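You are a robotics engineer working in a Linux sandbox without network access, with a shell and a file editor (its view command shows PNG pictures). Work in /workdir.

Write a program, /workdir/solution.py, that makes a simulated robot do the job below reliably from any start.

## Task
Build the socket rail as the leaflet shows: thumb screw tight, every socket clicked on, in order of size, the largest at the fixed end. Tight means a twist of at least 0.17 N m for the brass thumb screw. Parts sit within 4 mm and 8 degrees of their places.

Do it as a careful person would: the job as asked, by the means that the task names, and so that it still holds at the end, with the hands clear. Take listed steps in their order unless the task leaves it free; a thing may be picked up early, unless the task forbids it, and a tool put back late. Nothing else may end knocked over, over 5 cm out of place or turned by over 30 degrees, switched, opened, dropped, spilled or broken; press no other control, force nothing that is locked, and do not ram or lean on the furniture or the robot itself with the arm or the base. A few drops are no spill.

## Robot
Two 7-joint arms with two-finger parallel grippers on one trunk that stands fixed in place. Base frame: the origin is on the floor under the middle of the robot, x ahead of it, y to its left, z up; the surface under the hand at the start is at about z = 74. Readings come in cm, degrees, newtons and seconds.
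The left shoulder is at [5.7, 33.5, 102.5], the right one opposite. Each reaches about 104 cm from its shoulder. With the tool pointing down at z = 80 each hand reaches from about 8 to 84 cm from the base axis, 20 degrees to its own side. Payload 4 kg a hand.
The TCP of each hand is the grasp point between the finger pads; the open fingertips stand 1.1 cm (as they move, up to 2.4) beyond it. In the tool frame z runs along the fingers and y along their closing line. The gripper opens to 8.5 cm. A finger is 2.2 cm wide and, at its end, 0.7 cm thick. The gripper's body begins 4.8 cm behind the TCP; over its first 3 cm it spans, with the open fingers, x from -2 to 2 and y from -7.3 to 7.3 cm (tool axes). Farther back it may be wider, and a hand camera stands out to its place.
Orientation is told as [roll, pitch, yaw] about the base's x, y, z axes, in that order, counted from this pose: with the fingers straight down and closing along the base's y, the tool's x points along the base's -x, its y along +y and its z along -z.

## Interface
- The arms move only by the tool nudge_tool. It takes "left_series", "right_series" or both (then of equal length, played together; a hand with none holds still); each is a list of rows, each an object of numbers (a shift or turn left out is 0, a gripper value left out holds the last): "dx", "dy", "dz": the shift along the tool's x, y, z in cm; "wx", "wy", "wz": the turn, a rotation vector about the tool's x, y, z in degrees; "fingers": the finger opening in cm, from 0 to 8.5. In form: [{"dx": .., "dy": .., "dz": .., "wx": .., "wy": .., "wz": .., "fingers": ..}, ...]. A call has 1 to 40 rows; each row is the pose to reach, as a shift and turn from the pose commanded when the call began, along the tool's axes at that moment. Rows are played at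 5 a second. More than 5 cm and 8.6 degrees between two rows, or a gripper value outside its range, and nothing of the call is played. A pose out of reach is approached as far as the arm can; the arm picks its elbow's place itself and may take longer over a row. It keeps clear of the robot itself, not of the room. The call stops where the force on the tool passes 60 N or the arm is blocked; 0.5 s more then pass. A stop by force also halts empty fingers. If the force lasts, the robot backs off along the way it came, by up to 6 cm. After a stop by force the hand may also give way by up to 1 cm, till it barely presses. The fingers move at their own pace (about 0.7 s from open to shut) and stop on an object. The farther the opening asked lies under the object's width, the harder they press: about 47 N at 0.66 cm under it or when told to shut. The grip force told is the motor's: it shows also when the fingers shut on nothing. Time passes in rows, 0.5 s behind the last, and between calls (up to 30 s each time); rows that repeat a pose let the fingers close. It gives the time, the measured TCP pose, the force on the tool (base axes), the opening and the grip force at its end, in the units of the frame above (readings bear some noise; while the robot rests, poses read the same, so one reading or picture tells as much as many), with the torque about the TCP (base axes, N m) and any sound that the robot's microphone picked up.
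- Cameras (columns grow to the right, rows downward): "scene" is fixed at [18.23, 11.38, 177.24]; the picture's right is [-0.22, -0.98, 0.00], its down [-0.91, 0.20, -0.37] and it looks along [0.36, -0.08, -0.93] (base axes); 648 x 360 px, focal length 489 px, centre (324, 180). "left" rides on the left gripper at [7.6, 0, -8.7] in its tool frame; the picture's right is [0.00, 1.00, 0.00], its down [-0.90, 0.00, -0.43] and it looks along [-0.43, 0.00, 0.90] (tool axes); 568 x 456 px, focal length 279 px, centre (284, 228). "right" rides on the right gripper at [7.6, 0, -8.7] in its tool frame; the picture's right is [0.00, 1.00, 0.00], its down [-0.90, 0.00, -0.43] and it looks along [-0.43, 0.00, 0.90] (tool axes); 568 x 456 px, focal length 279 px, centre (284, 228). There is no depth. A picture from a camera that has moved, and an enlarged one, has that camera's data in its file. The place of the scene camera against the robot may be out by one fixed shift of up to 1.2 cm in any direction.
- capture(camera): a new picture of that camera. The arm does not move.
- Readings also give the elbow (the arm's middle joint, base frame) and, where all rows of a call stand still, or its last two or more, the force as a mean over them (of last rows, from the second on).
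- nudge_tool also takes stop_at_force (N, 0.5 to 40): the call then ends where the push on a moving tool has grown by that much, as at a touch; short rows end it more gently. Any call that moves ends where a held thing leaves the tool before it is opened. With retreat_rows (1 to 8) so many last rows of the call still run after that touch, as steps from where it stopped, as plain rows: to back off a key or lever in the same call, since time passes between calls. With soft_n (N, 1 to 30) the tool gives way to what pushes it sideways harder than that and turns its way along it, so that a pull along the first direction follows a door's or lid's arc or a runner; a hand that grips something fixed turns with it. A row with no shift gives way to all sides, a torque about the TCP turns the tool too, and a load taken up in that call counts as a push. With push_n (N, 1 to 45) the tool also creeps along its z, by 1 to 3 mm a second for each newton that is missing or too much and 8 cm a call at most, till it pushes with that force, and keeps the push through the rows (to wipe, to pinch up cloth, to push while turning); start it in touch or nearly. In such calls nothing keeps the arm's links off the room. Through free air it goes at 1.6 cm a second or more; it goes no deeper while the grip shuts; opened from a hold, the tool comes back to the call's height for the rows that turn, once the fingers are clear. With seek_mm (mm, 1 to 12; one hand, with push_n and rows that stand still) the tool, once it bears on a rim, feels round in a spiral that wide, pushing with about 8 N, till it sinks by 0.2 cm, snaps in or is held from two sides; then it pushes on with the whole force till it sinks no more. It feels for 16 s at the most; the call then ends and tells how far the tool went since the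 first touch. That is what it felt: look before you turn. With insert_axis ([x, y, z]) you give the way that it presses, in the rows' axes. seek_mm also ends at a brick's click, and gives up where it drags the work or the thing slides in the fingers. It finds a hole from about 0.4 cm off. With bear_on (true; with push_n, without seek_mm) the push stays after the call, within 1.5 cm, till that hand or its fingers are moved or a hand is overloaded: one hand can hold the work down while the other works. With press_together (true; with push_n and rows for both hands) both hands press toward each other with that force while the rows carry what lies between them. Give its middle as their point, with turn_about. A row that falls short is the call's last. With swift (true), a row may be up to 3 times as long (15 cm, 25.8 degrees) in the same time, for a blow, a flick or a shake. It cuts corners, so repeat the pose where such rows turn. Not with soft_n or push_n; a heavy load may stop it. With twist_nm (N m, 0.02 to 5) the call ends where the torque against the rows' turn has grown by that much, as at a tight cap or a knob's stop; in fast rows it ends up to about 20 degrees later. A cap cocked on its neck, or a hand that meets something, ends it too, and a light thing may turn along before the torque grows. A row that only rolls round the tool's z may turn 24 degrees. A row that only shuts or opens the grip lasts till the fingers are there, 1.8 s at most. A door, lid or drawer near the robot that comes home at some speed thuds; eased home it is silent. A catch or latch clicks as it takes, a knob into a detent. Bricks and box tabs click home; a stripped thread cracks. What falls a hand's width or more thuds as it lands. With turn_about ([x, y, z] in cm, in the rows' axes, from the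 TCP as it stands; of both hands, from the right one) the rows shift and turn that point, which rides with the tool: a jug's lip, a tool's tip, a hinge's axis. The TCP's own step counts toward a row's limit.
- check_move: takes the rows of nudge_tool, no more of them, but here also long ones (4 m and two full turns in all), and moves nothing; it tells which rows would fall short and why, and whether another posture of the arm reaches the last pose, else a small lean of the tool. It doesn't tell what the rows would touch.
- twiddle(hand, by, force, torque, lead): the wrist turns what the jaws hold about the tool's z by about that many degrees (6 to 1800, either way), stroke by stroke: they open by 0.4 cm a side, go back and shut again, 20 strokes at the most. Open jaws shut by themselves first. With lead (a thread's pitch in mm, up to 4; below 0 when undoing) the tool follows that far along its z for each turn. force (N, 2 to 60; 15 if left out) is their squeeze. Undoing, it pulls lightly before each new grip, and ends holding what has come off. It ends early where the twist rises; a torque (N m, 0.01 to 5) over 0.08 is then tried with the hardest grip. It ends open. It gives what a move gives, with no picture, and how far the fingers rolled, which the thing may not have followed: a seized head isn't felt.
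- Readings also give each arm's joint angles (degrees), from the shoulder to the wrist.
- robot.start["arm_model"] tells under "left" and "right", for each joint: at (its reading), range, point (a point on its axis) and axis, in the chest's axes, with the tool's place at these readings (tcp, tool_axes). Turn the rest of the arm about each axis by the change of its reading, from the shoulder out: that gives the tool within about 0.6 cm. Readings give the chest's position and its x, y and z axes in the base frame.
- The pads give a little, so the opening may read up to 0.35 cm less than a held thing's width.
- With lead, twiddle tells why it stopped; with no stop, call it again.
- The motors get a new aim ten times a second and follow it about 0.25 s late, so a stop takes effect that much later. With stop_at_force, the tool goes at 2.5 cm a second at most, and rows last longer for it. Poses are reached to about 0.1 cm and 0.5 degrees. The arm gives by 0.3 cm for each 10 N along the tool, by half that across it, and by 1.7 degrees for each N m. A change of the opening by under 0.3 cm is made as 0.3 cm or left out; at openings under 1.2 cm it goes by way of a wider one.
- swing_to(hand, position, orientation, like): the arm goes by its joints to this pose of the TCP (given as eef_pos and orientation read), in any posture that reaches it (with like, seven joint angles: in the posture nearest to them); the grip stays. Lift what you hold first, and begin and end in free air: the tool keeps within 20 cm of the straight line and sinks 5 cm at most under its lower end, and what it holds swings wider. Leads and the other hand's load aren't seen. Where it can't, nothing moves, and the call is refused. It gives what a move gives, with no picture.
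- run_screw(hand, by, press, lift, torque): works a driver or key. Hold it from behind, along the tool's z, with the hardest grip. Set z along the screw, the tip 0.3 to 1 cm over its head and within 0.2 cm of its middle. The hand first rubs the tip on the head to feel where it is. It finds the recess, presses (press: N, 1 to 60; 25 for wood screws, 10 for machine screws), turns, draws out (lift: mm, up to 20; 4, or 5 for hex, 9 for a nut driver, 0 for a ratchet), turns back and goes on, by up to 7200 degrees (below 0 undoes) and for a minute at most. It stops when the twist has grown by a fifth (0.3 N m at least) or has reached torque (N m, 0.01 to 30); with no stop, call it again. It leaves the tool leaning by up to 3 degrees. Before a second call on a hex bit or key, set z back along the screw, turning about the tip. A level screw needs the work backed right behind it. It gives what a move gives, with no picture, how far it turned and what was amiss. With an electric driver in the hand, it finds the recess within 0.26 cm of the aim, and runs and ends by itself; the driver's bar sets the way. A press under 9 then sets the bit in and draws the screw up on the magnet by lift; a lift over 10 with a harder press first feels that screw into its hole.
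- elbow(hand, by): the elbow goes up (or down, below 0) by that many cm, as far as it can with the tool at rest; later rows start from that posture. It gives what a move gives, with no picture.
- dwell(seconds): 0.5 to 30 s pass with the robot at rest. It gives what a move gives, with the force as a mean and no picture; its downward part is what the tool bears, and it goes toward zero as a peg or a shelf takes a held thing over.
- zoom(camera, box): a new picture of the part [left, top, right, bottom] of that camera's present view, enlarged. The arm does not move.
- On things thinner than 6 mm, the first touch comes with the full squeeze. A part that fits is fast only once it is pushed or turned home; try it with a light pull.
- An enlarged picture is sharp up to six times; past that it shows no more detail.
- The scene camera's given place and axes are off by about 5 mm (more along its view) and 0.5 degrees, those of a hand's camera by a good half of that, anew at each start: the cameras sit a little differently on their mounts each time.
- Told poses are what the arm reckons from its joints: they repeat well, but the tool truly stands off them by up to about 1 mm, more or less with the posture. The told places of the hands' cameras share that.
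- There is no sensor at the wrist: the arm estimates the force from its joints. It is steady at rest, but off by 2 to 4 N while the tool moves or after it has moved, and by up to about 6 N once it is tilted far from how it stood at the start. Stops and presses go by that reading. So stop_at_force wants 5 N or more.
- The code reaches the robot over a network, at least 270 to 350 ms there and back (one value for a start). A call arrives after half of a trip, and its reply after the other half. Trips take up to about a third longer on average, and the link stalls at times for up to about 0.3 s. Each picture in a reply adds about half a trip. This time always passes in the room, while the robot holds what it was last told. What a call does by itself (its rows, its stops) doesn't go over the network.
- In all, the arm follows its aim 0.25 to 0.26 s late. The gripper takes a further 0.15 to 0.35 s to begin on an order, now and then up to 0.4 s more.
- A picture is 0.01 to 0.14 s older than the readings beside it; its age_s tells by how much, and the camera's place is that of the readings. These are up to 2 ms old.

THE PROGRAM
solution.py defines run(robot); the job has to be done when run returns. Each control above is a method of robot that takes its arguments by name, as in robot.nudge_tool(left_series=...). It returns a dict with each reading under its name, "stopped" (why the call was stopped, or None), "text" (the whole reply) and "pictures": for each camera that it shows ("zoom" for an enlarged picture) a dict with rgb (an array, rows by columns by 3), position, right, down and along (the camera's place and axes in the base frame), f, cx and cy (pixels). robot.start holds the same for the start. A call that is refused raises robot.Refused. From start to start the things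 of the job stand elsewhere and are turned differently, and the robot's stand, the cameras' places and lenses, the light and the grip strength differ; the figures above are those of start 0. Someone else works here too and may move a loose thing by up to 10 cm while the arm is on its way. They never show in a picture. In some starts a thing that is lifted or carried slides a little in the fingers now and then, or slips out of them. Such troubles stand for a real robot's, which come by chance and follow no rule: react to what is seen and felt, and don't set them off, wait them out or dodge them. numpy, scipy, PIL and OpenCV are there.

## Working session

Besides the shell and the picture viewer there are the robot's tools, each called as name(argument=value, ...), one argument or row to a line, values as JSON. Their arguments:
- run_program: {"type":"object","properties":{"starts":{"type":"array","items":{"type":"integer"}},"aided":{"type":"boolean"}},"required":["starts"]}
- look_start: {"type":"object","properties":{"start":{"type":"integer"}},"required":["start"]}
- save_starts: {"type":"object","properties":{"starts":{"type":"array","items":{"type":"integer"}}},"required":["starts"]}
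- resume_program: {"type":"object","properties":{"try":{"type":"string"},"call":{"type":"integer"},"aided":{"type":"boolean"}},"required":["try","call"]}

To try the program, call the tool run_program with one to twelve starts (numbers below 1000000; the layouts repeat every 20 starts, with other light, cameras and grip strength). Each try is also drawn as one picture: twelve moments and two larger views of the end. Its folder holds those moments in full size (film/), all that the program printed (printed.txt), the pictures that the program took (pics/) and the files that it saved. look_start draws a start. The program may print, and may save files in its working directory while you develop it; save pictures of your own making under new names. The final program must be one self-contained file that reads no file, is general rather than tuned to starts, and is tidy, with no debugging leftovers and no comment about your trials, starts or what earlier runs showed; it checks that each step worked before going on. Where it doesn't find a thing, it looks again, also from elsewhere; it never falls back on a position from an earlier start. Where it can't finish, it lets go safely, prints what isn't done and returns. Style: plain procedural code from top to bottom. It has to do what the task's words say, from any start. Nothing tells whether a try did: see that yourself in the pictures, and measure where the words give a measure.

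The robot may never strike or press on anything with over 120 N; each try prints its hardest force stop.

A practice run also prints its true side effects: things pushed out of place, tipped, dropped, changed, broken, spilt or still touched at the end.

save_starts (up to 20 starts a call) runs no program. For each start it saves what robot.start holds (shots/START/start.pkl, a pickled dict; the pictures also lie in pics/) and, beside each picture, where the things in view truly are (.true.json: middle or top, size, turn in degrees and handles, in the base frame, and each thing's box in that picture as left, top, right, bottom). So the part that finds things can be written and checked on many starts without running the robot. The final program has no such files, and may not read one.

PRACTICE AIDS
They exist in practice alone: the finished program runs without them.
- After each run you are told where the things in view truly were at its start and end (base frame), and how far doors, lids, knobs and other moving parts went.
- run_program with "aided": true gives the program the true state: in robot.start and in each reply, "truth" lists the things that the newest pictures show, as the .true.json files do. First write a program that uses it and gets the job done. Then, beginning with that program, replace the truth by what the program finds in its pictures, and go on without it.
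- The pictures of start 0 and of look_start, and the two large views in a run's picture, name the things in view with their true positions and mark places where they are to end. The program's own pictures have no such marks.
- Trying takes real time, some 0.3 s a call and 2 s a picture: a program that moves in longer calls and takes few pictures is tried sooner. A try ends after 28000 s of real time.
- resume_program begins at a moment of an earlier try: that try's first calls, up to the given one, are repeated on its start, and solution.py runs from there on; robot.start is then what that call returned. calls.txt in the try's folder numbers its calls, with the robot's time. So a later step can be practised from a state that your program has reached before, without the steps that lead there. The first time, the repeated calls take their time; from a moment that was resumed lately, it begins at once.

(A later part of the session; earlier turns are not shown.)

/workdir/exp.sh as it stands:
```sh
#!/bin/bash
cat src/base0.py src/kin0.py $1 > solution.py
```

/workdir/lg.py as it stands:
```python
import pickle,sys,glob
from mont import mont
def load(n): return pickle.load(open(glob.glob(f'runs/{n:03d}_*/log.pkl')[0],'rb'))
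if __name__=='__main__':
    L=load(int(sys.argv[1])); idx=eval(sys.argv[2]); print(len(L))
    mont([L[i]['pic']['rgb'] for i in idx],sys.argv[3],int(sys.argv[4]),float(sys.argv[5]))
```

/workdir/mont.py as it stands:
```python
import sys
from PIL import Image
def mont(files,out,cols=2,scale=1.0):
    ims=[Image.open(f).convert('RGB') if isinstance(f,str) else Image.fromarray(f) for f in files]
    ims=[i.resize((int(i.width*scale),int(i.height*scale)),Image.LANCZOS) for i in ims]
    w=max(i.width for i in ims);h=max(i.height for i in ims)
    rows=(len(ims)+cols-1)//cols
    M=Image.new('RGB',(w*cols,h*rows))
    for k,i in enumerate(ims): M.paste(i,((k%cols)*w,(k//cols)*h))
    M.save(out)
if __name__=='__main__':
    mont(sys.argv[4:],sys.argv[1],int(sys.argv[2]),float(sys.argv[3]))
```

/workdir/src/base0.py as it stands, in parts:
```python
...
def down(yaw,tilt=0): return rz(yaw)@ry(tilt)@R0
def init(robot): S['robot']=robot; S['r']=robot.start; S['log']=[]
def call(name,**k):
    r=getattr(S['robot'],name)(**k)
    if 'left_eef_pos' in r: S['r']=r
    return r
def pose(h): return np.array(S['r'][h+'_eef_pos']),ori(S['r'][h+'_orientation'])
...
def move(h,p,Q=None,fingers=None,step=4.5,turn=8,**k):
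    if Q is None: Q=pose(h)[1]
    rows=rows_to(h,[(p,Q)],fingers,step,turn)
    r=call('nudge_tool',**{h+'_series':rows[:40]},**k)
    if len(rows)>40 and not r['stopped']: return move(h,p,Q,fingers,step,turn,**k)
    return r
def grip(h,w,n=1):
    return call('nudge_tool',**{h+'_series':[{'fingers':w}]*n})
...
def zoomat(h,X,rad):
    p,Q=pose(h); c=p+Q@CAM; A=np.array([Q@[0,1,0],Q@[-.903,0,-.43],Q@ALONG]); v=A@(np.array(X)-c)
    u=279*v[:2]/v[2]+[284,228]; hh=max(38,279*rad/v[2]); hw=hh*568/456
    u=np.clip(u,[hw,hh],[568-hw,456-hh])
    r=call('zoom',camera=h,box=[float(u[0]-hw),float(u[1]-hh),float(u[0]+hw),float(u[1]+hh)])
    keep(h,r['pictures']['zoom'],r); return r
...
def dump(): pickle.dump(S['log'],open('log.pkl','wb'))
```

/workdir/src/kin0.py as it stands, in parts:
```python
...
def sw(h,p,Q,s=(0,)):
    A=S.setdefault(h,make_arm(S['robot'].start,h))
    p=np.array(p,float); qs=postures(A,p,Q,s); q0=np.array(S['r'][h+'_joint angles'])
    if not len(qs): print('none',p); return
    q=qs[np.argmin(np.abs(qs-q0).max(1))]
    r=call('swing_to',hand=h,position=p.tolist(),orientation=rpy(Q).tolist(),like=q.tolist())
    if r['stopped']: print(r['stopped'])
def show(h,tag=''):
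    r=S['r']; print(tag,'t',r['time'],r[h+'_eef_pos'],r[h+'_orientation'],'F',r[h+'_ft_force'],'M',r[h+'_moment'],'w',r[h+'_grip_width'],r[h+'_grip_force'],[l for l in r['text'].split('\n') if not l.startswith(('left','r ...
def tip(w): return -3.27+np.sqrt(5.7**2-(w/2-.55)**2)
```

View /workdir/m1.png

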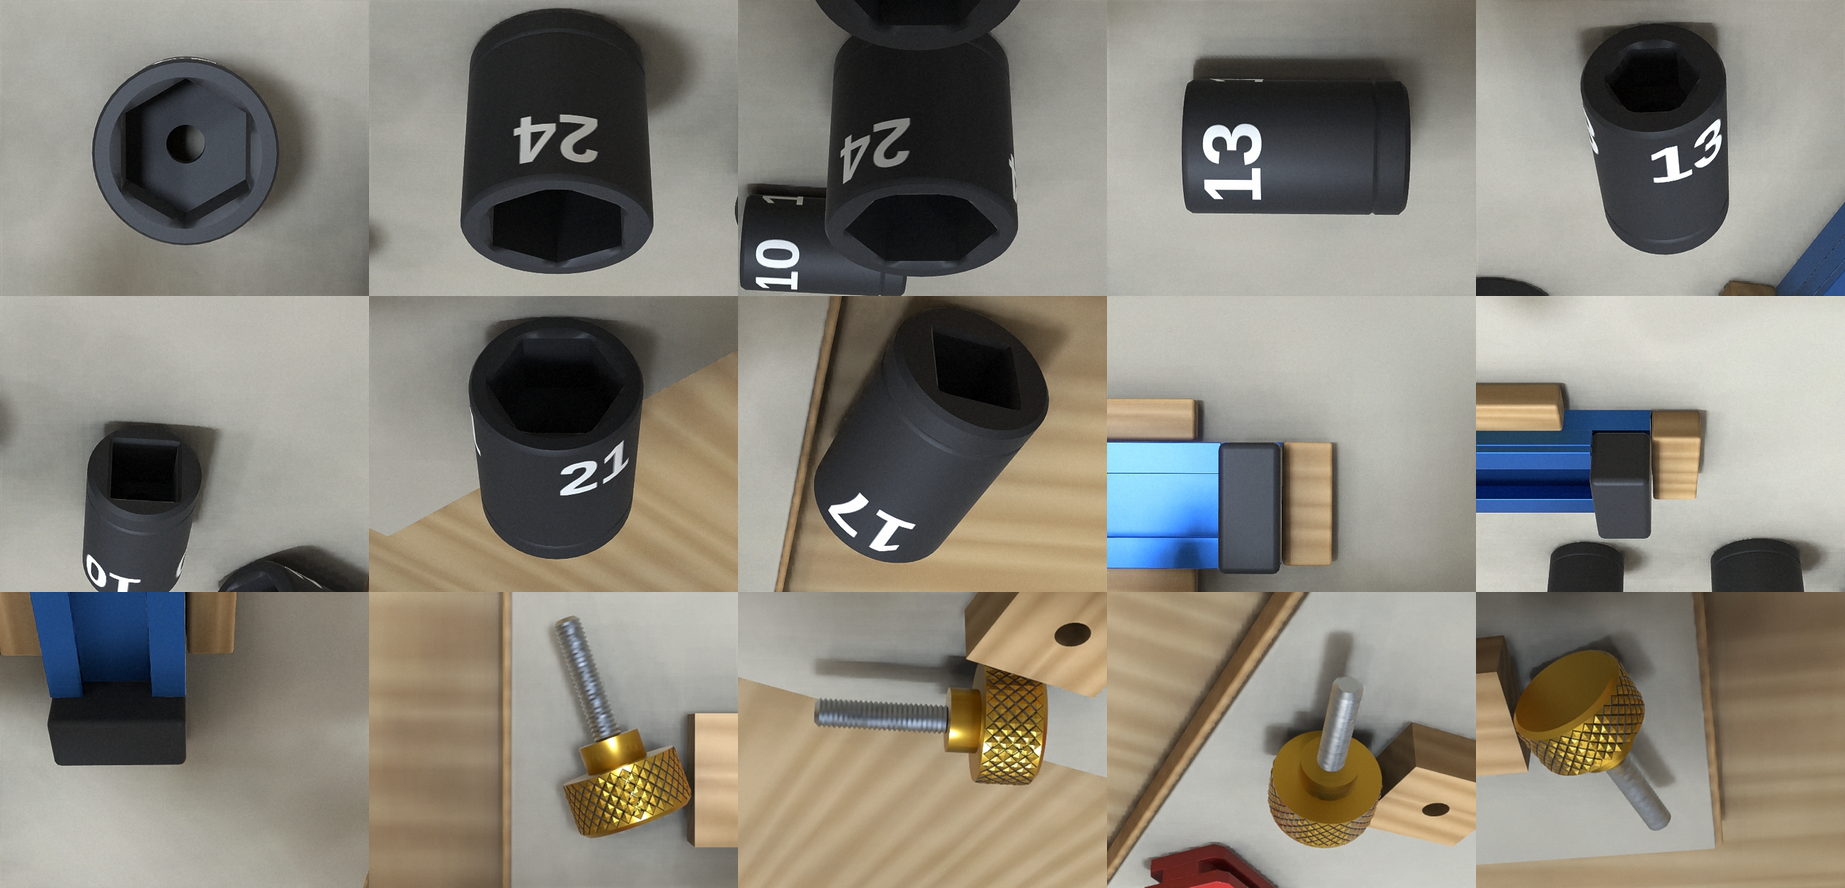

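```bash
cd /workdir; cat > e6.py <<'E'
def run(robot):
    init(robot); h='right'; rxx,ryy=54.17,-12.33
    sw('left',[45,35,100],down(90))
    # stop
    x,y,yaw=45.9,-7,-133
    sw(h,[x,y,88],down(yaw)); z=75.2+1.35+tip(2.4)
    move(h,[x,y,z+3],down(yaw),fingers=4); move(h,[x,y,z],down(yaw),stop_at_force=8); show(h,'at')
    grip(h,0); show(h,'grip'); move(h,[x,y,z+5],down(yaw)); zoomat(h,[x,y,81.5],3)
    Q=down(-90)
    move(h,[rxx,ryy-3,z+3],Q); move(h,[rxx,ryy-3,z+.75],Q); zoomat(h,[rxx,ryy-1,76.5],4)
    move(h,[rxx,ryy+1.45,z+.75],Q,stop_at_force=15); show(h,'slide')
    grip(h,4); move(h,pose(h)[0]+[0,0,6]); zoomat(h,[rxx,ryy+1.45,77],3)
    # screw by shank
    t=np.array([48.63,-32.83,76.42]); a=np.array([.941,.337,0]); c=t+1.2*a; yaw=19.7-180
    z=75.2+.5+tip(.58); g=np.array([c[0],c[1],z])
    sw(h,g+[0,0,8],down(yaw)); move(h,g+[0,0,3],down(yaw),fingers=2); zoomat(h,t+2*a,4); move(h,g,down(yaw),stop_at_force=8); grip(h,0); show(h,'shank')
    move(h,g+[0,0,5]); zoomat(h,t+2*a+[0,0,5],4)
    g2=np.array([38,-20,z-1.2+.03]); move(h,g2+[0,0,6],down(-90)); move(h,g2,down(-90),stop_at_force=8); grip(h,2); move(h,g2+[0,0,5]); zoomat(h,g2-[0,0,2],4)
    # head: axis now heading 90
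    a=np.array([0,1.,0]); hc=np.array([38,-20,75.22])+a*2.6
    for yaw,tl in ((90,60),(-90,60)):
        Q=down(yaw,tl); print(yaw,Q[:,2],Q[:,0])
    Q=down(90,60)
    if Q[:,2]@a>0: Q=down(-90,60)
    g=hc-Q[:,2]*(tip(2.44)-.8)+Q[:,0]*.2
    sw(h,g-Q[:,2]*4+[0,0,4],Q,(0,-25,25,50,-50)); show(h,'pre'); move(h,g-Q[:,2]*3,Q,fingers=4); zoomat(h,hc,4); move(h,g,Q,stop_at_force=8); grip(h,0); show(h,'head')
    move(h,g+[0,0,10],Q); zoomat(h,hc+[0,0,10]-a*1.5,3.5)
    tipin=Q.T@(hc-3.8*a-g); ain=Q.T@a
    Q2=down(-90,-30); print(Q2@ain)
    hole=np.array([rxx,ryy+1.45,75.2+.7+2.2]); p=hole-Q2@tipin
    sw(h,p+[0,0,6],Q2,(0,-25,25)); move(h,p+[0,0,.5],Q2); zoomat(h,hole+[0,0,1.5],3.5); show(h,'over')
    move(h,p-[0,0,2.4],Q2,stop_at_force=6); show(h,'in'); print(p); zoomat(h,hole+[0,0,1],3.5)
    grip(h,4); move(h,pose(h)[0]-Q2[:,2]*5,Q2); zoomat(h,hole+[0,0,1],3.5)
    Q=down(-90); g=hole+[0,0,-2.2+3.2+tip(2.44)+.1]
    move(h,g+[0,0,4],Q); zoomat(h,hole+[0,0,1],3.5); move(h,g,Q,stop_at_force=6); grip(h,0); show(h,'top')
    dump()
    for i in range(3):
        r=call('twiddle',hand=h,by=900,force=20,torque=.25,lead=1); show(h,'twiddle'); zoomat(h,hole+[0,0,1],3.5)
    dump()
E
./exp.sh e6.py
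```

```text
(no output)
```

run_program(
  starts=[0],
)

```text
start 0: the program ran to its end; ended at 99 s after 51 calls; force stops 0; side effects: none; picture: runs/009_start0/film.png
truly, at the start (base frame, cm): red rail clip middle [65.8, -2.1, 76.4], turned -4.0 degrees; red rail clip middle [72.9, 0.2, 76.4], turned 50.0 degrees; red rail clip middle [68.4, -36.6, 75.2], turned -107.0 degrees; red rail clip middle [59.8, -31.2, 76.4], turned 52.0 degrees; red rail clip middle [62.3, -13.0, 76.4], turned -149.0 degrees; red rail clip middle [63.7, 3.9, 76.4], turned -110.0 degrees; red rail clip middle [70.1, -28.3, 76.4], turned -80.0 degrees; red rail clip middle [78.8, -29.5, 76.0], turned -173.0 degrees; black rail stop middle [45.9, -7.0, 76.3], turned -133.0 degrees; twenty-four millimetre impact socket middle [62.2, 26.7, 77.1], turned -90.0 degrees; twenty-two millimetre impact socket middle [70.1, 8.3, 77.1], turned -36.0 degrees; twenty-one millimetre impact socket middle [69.9, 35.8, 76.7], turned -134.0 degrees; nineteen millimetre impact socket middle [62.2, 20.1, 77.1], turned -90.0 degrees; seventeen millimetre impact socket middle [60.8, 39.6, 75.3], turned -12.0 degrees; fifteen millimetre impact socket middle [68.8, 20.1, 77.1], turned -90.0 degrees; thirteen millimetre impact socket middle [60.7, 10.9, 76.4], turned -70.0 degrees
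truly, at the end (base frame, cm): red rail clip middle [65.8, -2.1, 76.4], turned -4.0 degrees; red rail clip middle [72.9, 0.2, 76.4], turned 50.0 degrees; red rail clip middle [68.4, -36.6, 75.2], turned -107.0 degrees; red rail clip middle [59.8, -31.2, 76.4], turned 52.0 degrees; red rail clip middle [64.2, -16.6, 76.4], turned -146.0 degrees; red rail clip middle [63.7, 3.9, 76.4], turned -110.0 degrees; red rail clip middle [78.8, -29.5, 76.0], turned -173.0 degrees; black rail stop middle [54.2, -10.8, 77.0], turned -90.0 degrees; twenty-four millimetre impact socket middle [62.2, 26.7, 77.1], turned -90.0 degrees; twenty-two millimetre impact socket middle [70.1, 8.3, 77.1], turned -36.0 degrees; twenty-one millimetre impact socket middle [69.9, 35.8, 76.7], turned -134.0 degrees; nineteen millimetre impact socket middle [62.2, 20.1, 77.1], turned -90.0 degrees; seventeen millimetre impact socket middle [60.8, 39.6, 75.3], turned -12.0 degrees; fifteen millimetre impact socket middle [68.8, 20.1, 77.1], turned -90.0 degrees; thirteen millimetre impact socket middle [60.7, 10.9, 76.4], turned -70.0 degrees; ten millimetre impact socket middle [64.5, 32.0, 76.3], turned -6.0 degrees
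at t 15.6 [45.88, -6.98, 78.96] [-0.3, 0.1, -132.9] F [-2.0, 0.9, 2.1] M [-0.11, -0.34, 0.15] w 3.99 0.0 []
grip t 17.4 [45.88, -6.97, 79.0] [0.0, -0.3, -133.4] F [-1.2, -0.4, 1.4] M [0.1, -0.09, 0.01] w 2.4 46.6 []
slide t 26.0 [54.18, -10.85, 79.69] [0.2, -0.1, -90.1] F [-1.2, -2.6, -1.5] M [0.3, -0.28, 0.0] w 2.4 46.6 []
shank t 38.2 [49.79, -32.5, 78.1] [0.2, -0.1, -160.5] F [-1.6, -1.8, 0.4] M [0.27, -0.26, 0.14] w 0.51 44.3 []
90 [-0.   -0.87 -0.5 ] [-0.   -0.5   0.87]
-90 [-0.    0.87 -0.5 ] [-0.    0.5   0.87]
pre t 58.9 [38.02, -12.68, 82.14] [-0.3, 59.9, 89.8] F [-2.9, 0.1, -4.9] M [-0.61, -0.15, 0.31] w 2.01 0.1 []
head t 64.6 [37.99, -16.15, 76.28] [-0.2, 60.2, 89.8] F [-1.4, 1.7, -1.2] M [-0.45, -0.03, 0.19] w 2.43 46.3 []
[ 0. -0.  1.]
over t 77.0 [54.24, -9.91, 83.66] [0.4, -30.3, -90.1] F [-0.4, -0.4, -1.1] M [-0.12, -0.01, 0.18] w 2.43 47.0 []
in t 79.2 [54.22, -9.94, 83.18] [0.1, -30.2, -90.1] F [-3.1, 0.1, -0.2] M [-0.15, -0.32, 0.43] w 2.43 46.9 ["stopped in row 1 (right hand): the force on the tool changed by as much as was asked; the commanded pose now lies on the row's line, as far along as the tool got"]
[54.17 -9.91 83.18]
top t 90.0 [54.15, -10.91, 81.55] [-0.1, 0.2, -90.4] F [-1.9, -0.6, 0.4] M [0.06, -0.36, 0.11] w 0.0 35.5 []
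twiddle t 92.5 [54.15, -10.91, 81.55] [-0.1, 0.2, -90.4] F [-1.9, -0.6, 0.5] M [0.06, -0.37, 0.1] w 0.0 35.6 ['fingers rolled: 0.0', 'strokes: 0', 'stopped: the jaws are shut, and hold nothing']
twiddle t 95.4 [54.15, -10.91, 81.55] [-0.1, 0.2, -90.4] F [-1.9, -0.6, 0.4] M [0.07, -0.36, 0.12] w 0.0 35.5 ['fingers rolled: 0.0', 'strokes: 0', 'stopped: the jaws are shut, and hold nothing']
twiddle t 98.3 [54.15, -10.91, 81.55] [-0.1, 0.2, -90.4] F [-2.0, -0.6, 0.4] M [0.06, -0.38, 0.1] w 0.0 35.5 ['fingers rolled: 0.0', 'strokes: 0', 'stopped: the jaws are shut, and hold nothing']
```

```bash
cd /workdir; python3 lg.py 9 'range(0,12)' m1.png 4 .8
```

```text
15
```

View /workdir/m1.png

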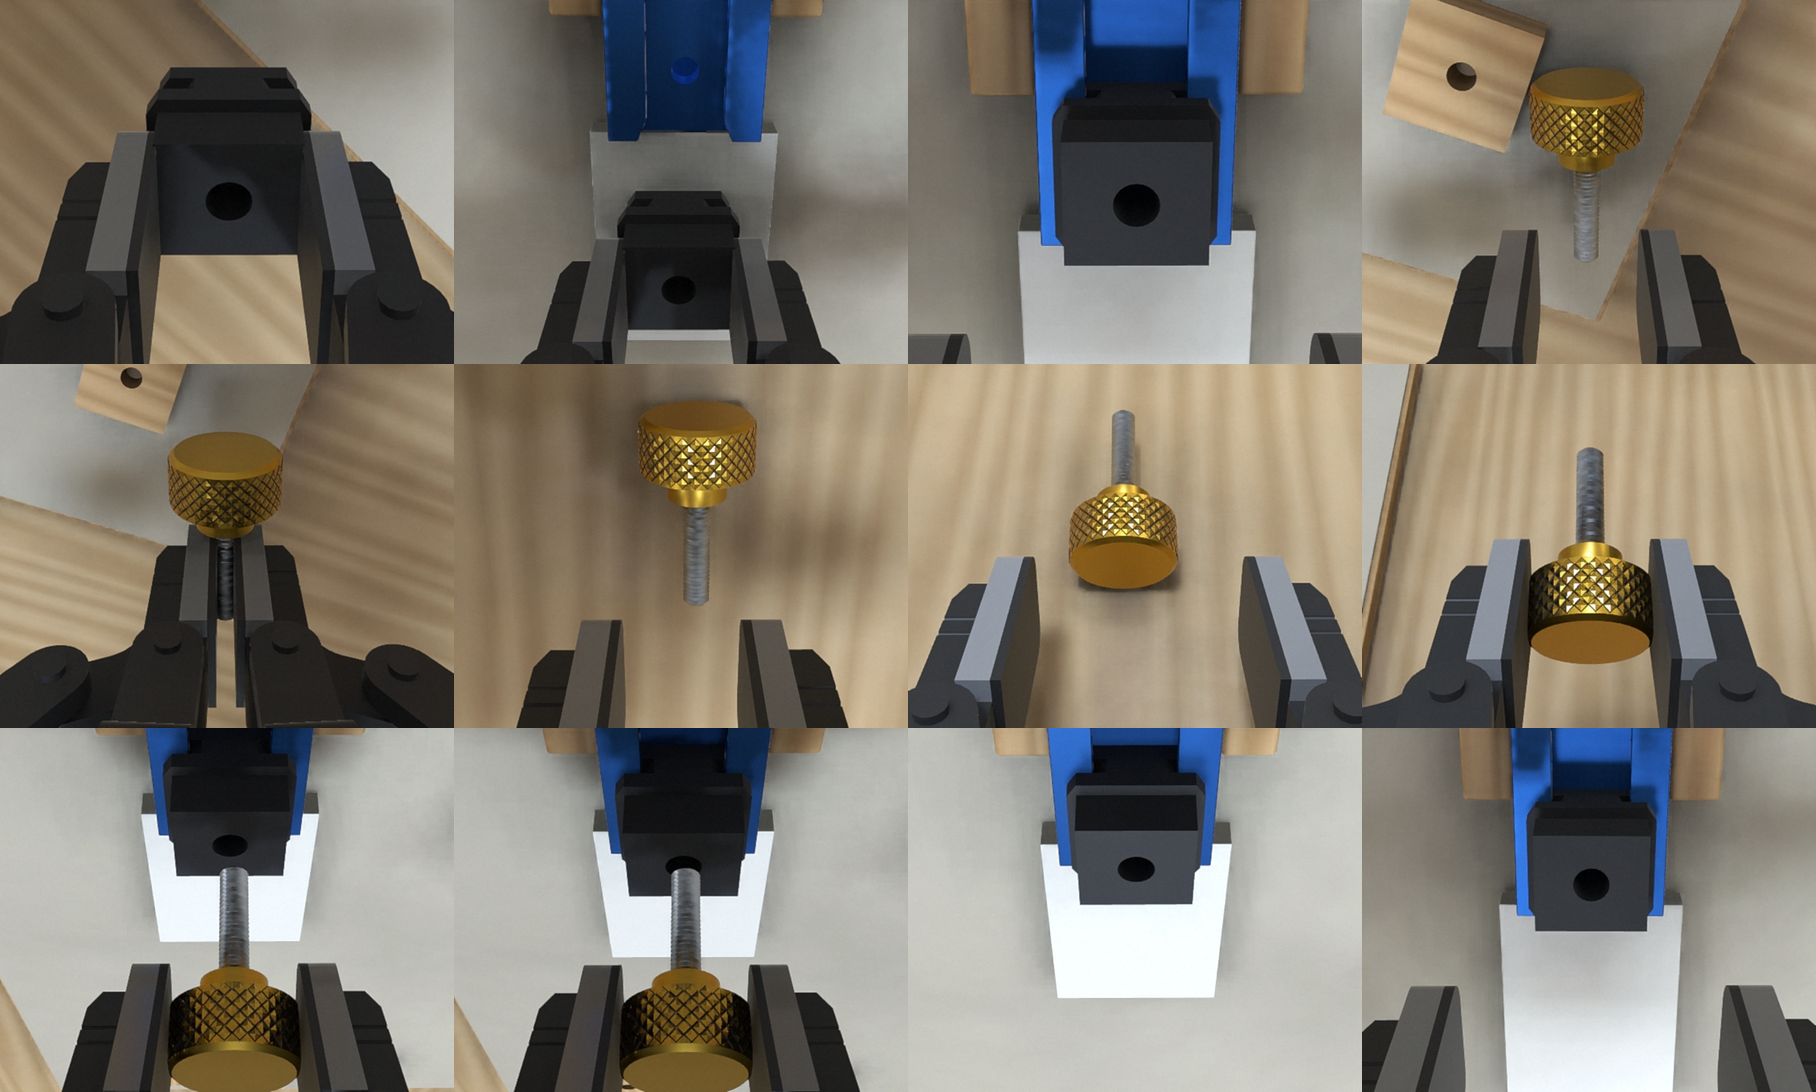

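```bash
cd /workdir; sed -n 34,42p runs/009_start0/calls.txt | cut -c1-200; cat > e7.py <<'E'
def run(robot):
    init(robot); h='right'; rxx,ryy=54.17,-12.33
    hole=np.array([rxx,ryy+1.45,75.2+.7+2.2]); p,Q2=pose(h)
    r=call('nudge_tool',right_series=[{'dz':0}]*3,push_n=8,seek_mm=4,insert_axis=(Q2.T@[0,0,-1]).tolist()); show(h,'seek'); zoomat(h,hole+[0,0,1],3.5)
    grip(h,4); show(h,'open');move(h,pose(h)[0]-Q2[:,2]*5,Q2); zoomat(h,hole+[0,0,1],3.5)
    Q=down(-90); g=hole+[0,0,-2.2+3.2+tip(2.44)+.1]
    move(h,g+[0,0,4],Q); zoomat(h,hole+[0,0,1],3.5); move(h,g,Q,stop_at_force=6); grip(h,0); show(h,'top')
    dump()
    for i in range(3):
        r=call('twiddle',hand=h,by=900,force=20,torque=.25,lead=1); show(h,'twiddle'); zoomat(h,hole+[0,0,1],3.5)
    dump()
E
./exp.sh e7.py
```

```text
34 75.7 s swing_to
35 77.0 s nudge_tool
36 77.4 s zoom
37 79.2 s nudge_tool
38 79.6 s zoom
39 81.3 s nudge_tool
40 82.7 s nudge_tool
41 83.1 s zoom
42 85.2 s nudge_tool
```

resume_program(
  try="009_start0",
  call=35,
)

```text
start 0: the program ran to its end; ended at 237 s after 15 calls; force stops 0; side effects: none; picture: runs/010_start0/film.png
truly, at the start (base frame, cm): red rail clip middle [65.8, -2.1, 76.4], turned -4.0 degrees; red rail clip middle [72.9, 0.2, 76.4], turned 50.0 degrees; red rail clip middle [68.4, -36.6, 75.2], turned -107.0 degrees; red rail clip middle [59.8, -31.2, 76.4], turned 52.0 degrees; red rail clip middle [62.3, -13.0, 76.4], turned -149.0 degrees; red rail clip middle [63.7, 3.9, 76.4], turned -110.0 degrees; red rail clip middle [70.1, -28.3, 76.4], turned -80.0 degrees; red rail clip middle [78.8, -29.5, 76.0], turned -173.0 degrees; black rail stop middle [45.9, -7.0, 76.3], turned -133.0 degrees; twenty-four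 millimetre impact socket middle [62.2, 26.7, 77.1], turned -90.0 degrees; twenty-two millimetre impact socket middle [70.1, 8.3, 77.1], turned -36.0 degrees; twenty-one millimetre impact socket middle [69.9, 35.8, 76.7], turned -134.0 degrees; nineteen millimetre impact socket middle [62.2, 20.1, 77.1], turned -90.0 degrees; seventeen millimetre impact socket middle [60.8, 39.6, 75.3], turned -12.0 degrees; fifteen millimetre impact socket middle [68.8, 20.1, 77.1], turned -90.0 degrees; thirteen millimetre impact socket middle [60.7, 10.9, 76.4], turned -70.0 degrees
truly, at the end (base frame, cm): red rail clip middle [65.8, -2.1, 76.4], turned -4.0 degrees; red rail clip middle [72.9, 0.2, 76.4], turned 50.0 degrees; red rail clip middle [59.8, -31.2, 76.4], turned 52.0 degrees; red rail clip middle [62.3, -13.0, 76.4], turned -149.0 degrees; red rail clip middle [63.7, 3.9, 76.4], turned -110.0 degrees; black rail stop middle [54.2, -10.9, 77.0], turned -89.0 degrees; twenty-four millimetre impact socket middle [62.2, 26.7, 77.1], turned -90.0 degrees; twenty-two millimetre impact socket middle [70.1, 8.3, 77.1], turned -36.0 degrees; twenty-one millimetre impact socket middle [69.9, 35.8, 76.7], turned -134.0 degrees; nineteen millimetre impact socket middle [62.2, 20.1, 77.1], turned -90.0 degrees; seventeen millimetre impact socket middle [60.8, 39.6, 75.3], turned -12.0 degrees; fifteen millimetre impact socket middle [68.8, 20.1, 77.1], turned -90.0 degrees; thirteen millimetre impact socket middle [60.7, 10.9, 76.4], turned 22.0 degrees; ten millimetre impact socket middle [64.5, 32.0, 76.3], turned 85.0 degrees; brass thumb screw middle [54.2, -10.9, 77.7], turned 80.0 degrees; beige work board middle [61.7, 1.8, 75.2], turned -90.0 degrees
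seek t 83.6 [54.15, -9.82, 80.89] [0.1, -30.7, -90.2] F [-2.1, -0.1, -0.5] M [-0.06, -0.29, 0.36] w 2.43 46.9 ['the right tool went since the first touch: [-0.12, 0.08, -2.26]', 'stopped in row 3 (right hand): it sank and bears again, or is held from two sides; the commanded pose is now the measured one']
open t 85.9 [54.15, -9.82, 80.89] [0.1, -30.8, -90.2] F [-3.0, 0.0, -0.8] M [-0.04, -0.32, 0.37] w 3.99 0.0 []
top t 94.8 [54.15, -10.79, 81.59] [0.0, 0.3, -90.0] F [-1.4, -1.6, 0.6] M [0.12, -0.22, 0.18] w 2.43 46.9 []
twiddle t 154.5 [54.08, -11.08, 81.51] [0.0, 0.7, -120.6] F [-2.0, 0.2, -0.2] M [-0.14, -0.32, 0.08] w 3.63 0.1 ['fingers rolled: 750.0', 'strokes: 5']
twiddle t 223.4 [54.11, -10.88, 81.51] [1.0, 0.5, -42.6] F [-1.5, -1.9, -0.8] M [0.21, -0.32, 0.09] w 3.63 0.0 ['fingers rolled: 682.0', 'strokes: 6', 'stopped: the twist at the wrist rose to the torque asked for']
twiddle t 236.3 [54.14, -10.89, 81.51] [0.9, 0.4, -44.4] F [-1.9, -1.7, -0.5] M [0.16, -0.35, -0.13] w 3.72 0.1 ['fingers rolled: 2.0', 'strokes: 2', 'stopped: the twist at the wrist rose to the torque asked for']
```

```bash
cd /workdir; python3 lg.py 10 'range(0,6)' m1.png 3 .8
```

```text
6
```

View /workdir/m1.png

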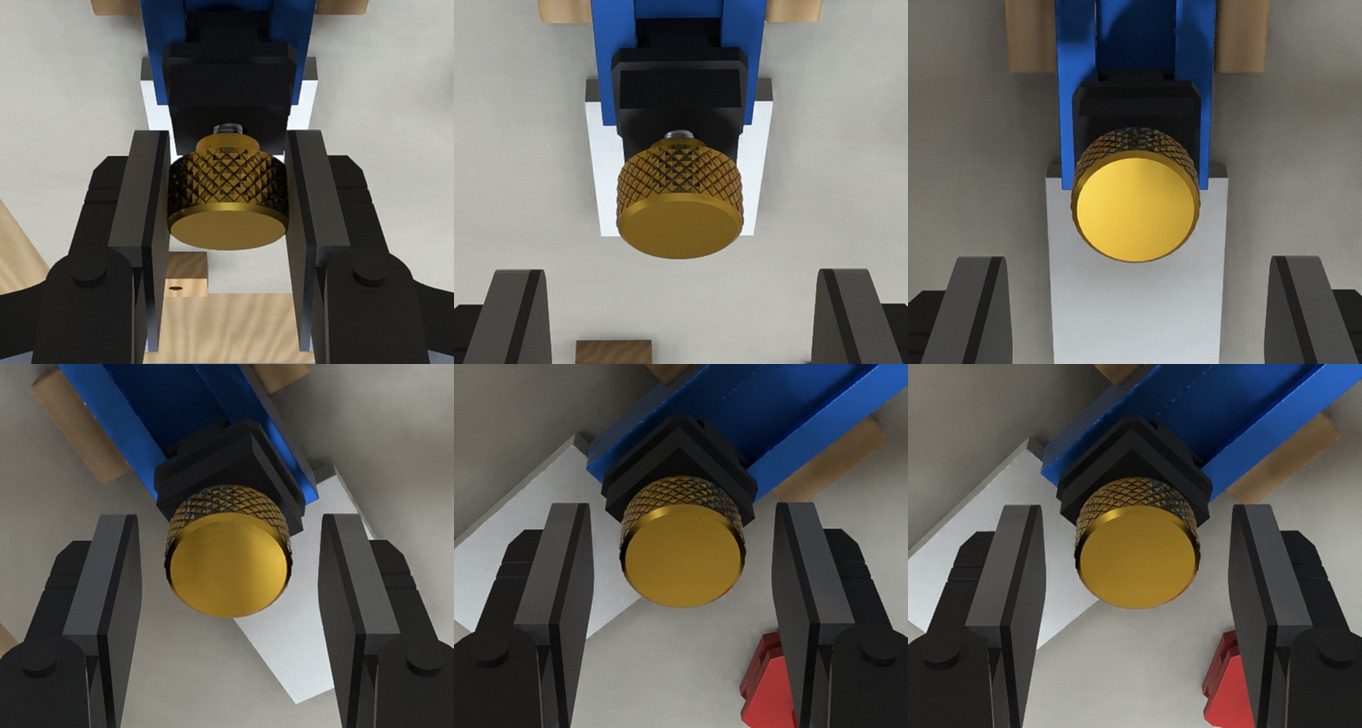

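```bash
cd /workdir; tail -8 runs/010_start0/calls.txt; cat > e8.py <<'E'
def run(robot):
    init(robot); h='right'
    for t in (.25,.35,.5,.7,1.0):
        r=call('twiddle',hand=h,by=200,force=20,torque=t,lead=1); show(h,f'twiddle {t}')
E
./exp.sh e8.py
```

```text
43 93.1 s nudge_tool
44 94.8 s nudge_tool
45 154.5 s twiddle
46 154.9 s zoom
47 223.4 s twiddle
48 223.8 s zoom
49 236.3 s twiddle
50 236.8 s zoom
```

resume_program(
  try="010_start0",
  call=49,
)

```text
start 0: the program ran to its end; ended at 321 s after 5 calls; force stops 0; side effects: none; picture: runs/011_start0/film.png
truly, at the start (base frame, cm): red rail clip middle [65.8, -2.1, 76.4], turned -4.0 degrees; red rail clip middle [72.9, 0.2, 76.4], turned 50.0 degrees; red rail clip middle [68.4, -36.6, 75.2], turned -107.0 degrees; red rail clip middle [59.8, -31.2, 76.4], turned 52.0 degrees; red rail clip middle [62.3, -13.0, 76.4], turned -149.0 degrees; red rail clip middle [63.7, 3.9, 76.4], turned -110.0 degrees; red rail clip middle [70.1, -28.3, 76.4], turned -80.0 degrees; red rail clip middle [78.8, -29.5, 76.0], turned -173.0 degrees; black rail stop middle [45.9, -7.0, 76.3], turned -133.0 degrees; twenty-four millimetre impact socket middle [62.2, 26.7, 77.1], turned -90.0 degrees; twenty-two millimetre impact socket middle [70.1, 8.3, 77.1], turned -36.0 degrees; twenty-one millimetre impact socket middle [69.9, 35.8, 76.7], turned -134.0 degrees; nineteen millimetre impact socket middle [62.2, 20.1, 77.1], turned -90.0 degrees; seventeen millimetre impact socket middle [60.8, 39.6, 75.3], turned -12.0 degrees; fifteen millimetre impact socket middle [68.8, 20.1, 77.1], turned -90.0 degrees; thirteen millimetre impact socket middle [60.7, 10.9, 76.4], turned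 -70.0 degrees
truly, at the end (base frame, cm): red rail clip middle [65.8, -2.1, 76.4], turned -4.0 degrees; red rail clip middle [72.9, 0.2, 76.4], turned 50.0 degrees; red rail clip middle [68.4, -36.6, 75.2], turned -107.0 degrees; red rail clip middle [59.8, -31.2, 76.4], turned 52.0 degrees; red rail clip middle [62.3, -13.0, 76.4], turned -149.0 degrees; red rail clip middle [63.7, 3.9, 76.4], turned -110.0 degrees; red rail clip middle [78.9, -29.4, 75.9], turned -177.0 degrees; black rail stop middle [54.2, -10.9, 77.0], turned -90.0 degrees; twenty-four millimetre impact socket middle [62.2, 26.7, 77.1], turned -90.0 degrees; twenty-two millimetre impact socket middle [70.1, 8.3, 77.1], turned -36.0 degrees; twenty-one millimetre impact socket middle [69.9, 35.8, 76.7], turned -134.0 degrees; nineteen millimetre impact socket middle [62.2, 20.1, 77.1], turned -90.0 degrees; seventeen millimetre impact socket middle [60.8, 39.6, 75.3], turned -12.0 degrees; fifteen millimetre impact socket middle [68.8, 20.1, 77.1], turned -90.0 degrees; thirteen millimetre impact socket middle [60.7, 10.9, 76.4], turned 22.0 degrees; ten millimetre impact socket middle [64.5, 32.0, 76.3], turned 86.0 degrees
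twiddle 0.25 t 248.7 [54.1, -10.87, 81.55] [0.9, 0.3, -46.9] F [-0.9, -2.0, -2.7] M [0.32, -0.19, 0.11] w 3.6 0.1 ['fingers rolled: 1.0', 'strokes: 2', 'stopped: the twist at the wrist rose to the torque asked for']
twiddle 0.35 t 261.1 [54.06, -10.85, 81.59] [0.9, 0.2, -49.8] F [-1.8, -0.9, 1.6] M [0.23, -0.35, 0.02] w 3.6 0.0 ['fingers rolled: 1.0', 'strokes: 2', 'stopped: the twist at the wrist rose to the torque asked for']
twiddle 0.5 t 273.4 [54.1, -10.86, 81.61] [0.7, 0.2, -55.4] F [-2.1, -0.5, 0.4] M [-0.07, -0.48, 0.03] w 3.63 0.0 ['fingers rolled: 2.0', 'strokes: 2', 'stopped: the twist at the wrist rose to the torque asked for']
twiddle 0.7 t 298.2 [54.07, -10.87, 81.62] [0.8, 0.5, -75.0] F [-0.6, -1.2, -0.8] M [0.07, -0.11, 0.09] w 3.72 0.0 ['fingers rolled: 200.0', 'strokes: 2']
twiddle 1.0 t 320.8 [54.12, -11.14, 81.65] [0.9, 0.8, -94.5] F [-2.2, -2.8, -0.5] M [0.35, -0.4, 0.09] w 3.63 0.2 ['fingers rolled: 200.0', 'strokes: 2']
```

```bash
cd /workdir
python3 - <<'E'
import pickle,numpy as np,json
s=pickle.load(open('/workdir/shots/0/start.pkl','rb')); print(s.keys()); print(s['arm_model']['left']['range'],s['arm_model']['right']['range']); print(s['text'][:1500]); print({k:v for k,v in s['pictures']['left'].items() if k!='rgb'})
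E
cat runs/008_start0/printed.txt | tail -24 | cut -c1-200
```

```text
dict_keys(['stopped', 'text', 'time', 'left_eef_pos', 'left_orientation', 'left_ft_force', 'left_moment', 'left_grip_width', 'left_grip_force', 'left_joint angles', 'left_elbow', 'right_eef_pos', 'right_orientation', 'right_ft_force', 'right_moment', 'right_grip_width', 'right_grip_force', 'right_joint angles', 'right_elbow', 'chest position', 'chest axes', 'pictures', 'arm_model'])
[[-175.0, 175.0], [-126.0, 126.0], [-175.0, 175.0], [2.0, 145.0], [-175.0, 175.0], [-117.0, 117.0], [-175.0, 175.0]] [[-175.0, 175.0], [-126.0, 126.0], [-175.0, 175.0], [2.0, 145.0], [-175.0, 175.0], [-117.0, 117.0], [-175.0, 175.0]]
time: 0.0
left_eef_pos: [53.05, 30.59, 102.87]
left_orientation: [0.0, 0.0, 0.1]
left_ft_force: [0.0, 0.0, 0.0]
left_moment: [0.0, 0.0, 0.0]
left_grip_width: 8.52
left_grip_force: 0.1
left_joint angles: [-29.0, 32.9, -55.3, 79.1, 26.9, 81.7, 154.3]
left_elbow: [25.19, 44.62, 138.1]
right_eef_pos: [50.94, -18.93, 101.63]
right_orientation: [0.1, 0.1, -0.2]
right_ft_force: [0.0, 0.0, 0.0]
right_moment: [0.0, 0.0, 0.0]
right_grip_width: 8.52
right_grip_force: 0.0
right_joint angles: [-12.9, 32.0, -50.8, 80.8, 24.7, 78.8, 141.5]
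right_elbow: [27.18, -38.6, 138.41]
chest position: [-0.0, 0.02, 102.48]
chest axes: [[1.0, 0.0, 0.0], [0.0, 1.0, 0.0], [0.0, 0.0, 1.0]]
{'position': array([ 45.41,  30.52, 111.55]), 'right': array([-6.e-04,  1.e+00, -9.e-04]), 'down': array([0.9019, 0.001 , 0.4319]), 'along': array([ 4.319e-01, -5.000e-04, -9.019e-01]), 'f': 279.0, 'cx': 284.0, 'cy': 228.0, 'age_s': 0.041}
slide t 114.2 [54.17, 5.73, 79.69] [-0.1, -0.4, -89.9] F [-1.3, -3.0, 0.7] M [0.33, -0.29, 0.01] w 1.23 46.4 []
home t 117.5 [54.24, 11.8, 79.74] [-0.1, 0.0, -90.4] F [-2.0, -1.9, -0.2] M [0.23, -0.41, 0.06] w 1.23 46.3 []
at t 131.2 [62.22, 26.74, 79.27] [0.0, -0.1, 90.2] F [2.3, -0.1, 1.5] M [0.09, 0.21, -0.04] w 4.92 0.1 []
grip t 133.4 [62.27, 26.67, 79.26] [0.0, 0.2, 90.1] F [2.0, -0.1, 1.1] M [0.04, 0.26, 0.04] w 3.48 45.7 []
goal [54.17 19.17 81.2 ]
touch t 140.5 [54.17, 19.12, 80.88] [0.0, 0.1, 89.8] F [1.0, 1.8, 0.7] M [-0.26, 0.1, -0.07] w 3.48 46.1 []
push 10 t 142.6 [54.19, 19.1, 80.69] [0.0, 0.2, 89.8] F [-1.5, 1.5, 7.8] M [-0.1, 0.04, -0.05] w 3.48 46.5 []
push 20 t 144.8 [54.2, 19.1, 80.69] [-0.1, 0.2, 89.8] F [-2.9, 2.5, 17.9] M [-0.26, 0.25, -0.04] w 3.48 45.7 []
push 30 t 146.9 [54.21, 19.09, 80.45] [-0.2, 0.2, 89.9] F [-5.7, 3.1, 26.0] M [-0.12, 0.29, -0.05] w 3.48 46.5 []
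push 40 t 149.0 [54.22, 19.07, 80.28] [-0.3, 0.1, 89.9] F [-9.3, 4.6, 37.2] M [-0.05, 0.31, -0.07] w 3.48 46.0 []
pull t 150.8 [54.24, 19.05, 80.26] [-0.2, 0.1, 90.3] F [-5.1, 3.2, 22.9] M [-0.12, 0.06, -0.07] w 3.48 46.4 []
at t 161.0 [62.21, 20.07, 79.28] [-0.1, 0.1, 89.9] F [0.8, 1.3, 1.8] M [-0.27, 0.15, 0.11] w 4.23 0.1 []
grip t 163.2 [62.21, 20.06, 79.35] [-0.2, 0.1, 90.3] F [0.5, 1.2, 2.2] M [-0.24, 0.03, 0.09] w 2.88 47.3 []
goal [54.17 15.37 81.26]
touch t 169.9 [54.25, 15.31, 82.55] [-0.1, -0.1, 120.0] F [0.8, 1.9, 2.6] M [-0.23, 0.1, -0.03] w 2.88 46.5 ["stopped in row 1 (left hand): the force on the tool changed by as much as was asked; the c
turn t 171.4 [54.21, 15.34, 82.54] [0.0, 0.2, 109.8] F [0.5, 1.5, 6.2] M [-0.05, 0.18, 0.04] w 2.88 47.1 []
turn t 172.9 [54.19, 15.37, 82.54] [-0.1, 0.0, 99.7] F [1.6, 1.9, 3.4] M [-0.17, 0.24, 0.01] w 2.88 46.7 []
turn t 174.3 [54.15, 15.32, 82.25] [-0.2, -0.2, 90.0] F [2.8, 1.8, 1.3] M [-0.18, 0.45, 0.02] w 2.88 46.7 []
turn t 175.9 [54.24, 15.32, 82.19] [0.1, -0.2, 80.1] F [0.9, 2.1, 5.3] M [-0.28, 0.13, 0.3] w 2.88 46.5 []
push 10 t 178.0 [54.25, 15.31, 82.17] [0.1, -0.2, 80.1] F [-0.3, 2.6, 8.9] M [-0.27, 0.19, 0.31] w 2.88 47.0 []
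push 20 t 180.1 [54.26, 15.24, 81.68] [-0.1, -0.1, 79.7] F [-2.6, 2.7, 18.1] M [-0.33, 0.14, 0.09] w 2.88 47.4 []
push 30 t 182.2 [54.25, 15.24, 81.04] [-0.1, -0.1, 79.5] F [-6.7, 4.1, 27.1] M [-0.24, 0.17, -0.05] w 2.88 47.1 ['heard: snap']
push 40 t 184.2 [54.28, 15.23, 80.74] [-0.1, -0.2, 79.5] F [-9.5, 5.7, 38.2] M [-0.24, 0.34, -0.01] w 2.85 46.8 []
pull t 186.9 [54.11, 15.51, 80.72] [0.3, 0.4, 119.9] F [-8.4, 6.5, 23.7] M [0.0, 0.13, -0.39] w 2.88 46.7 []
```

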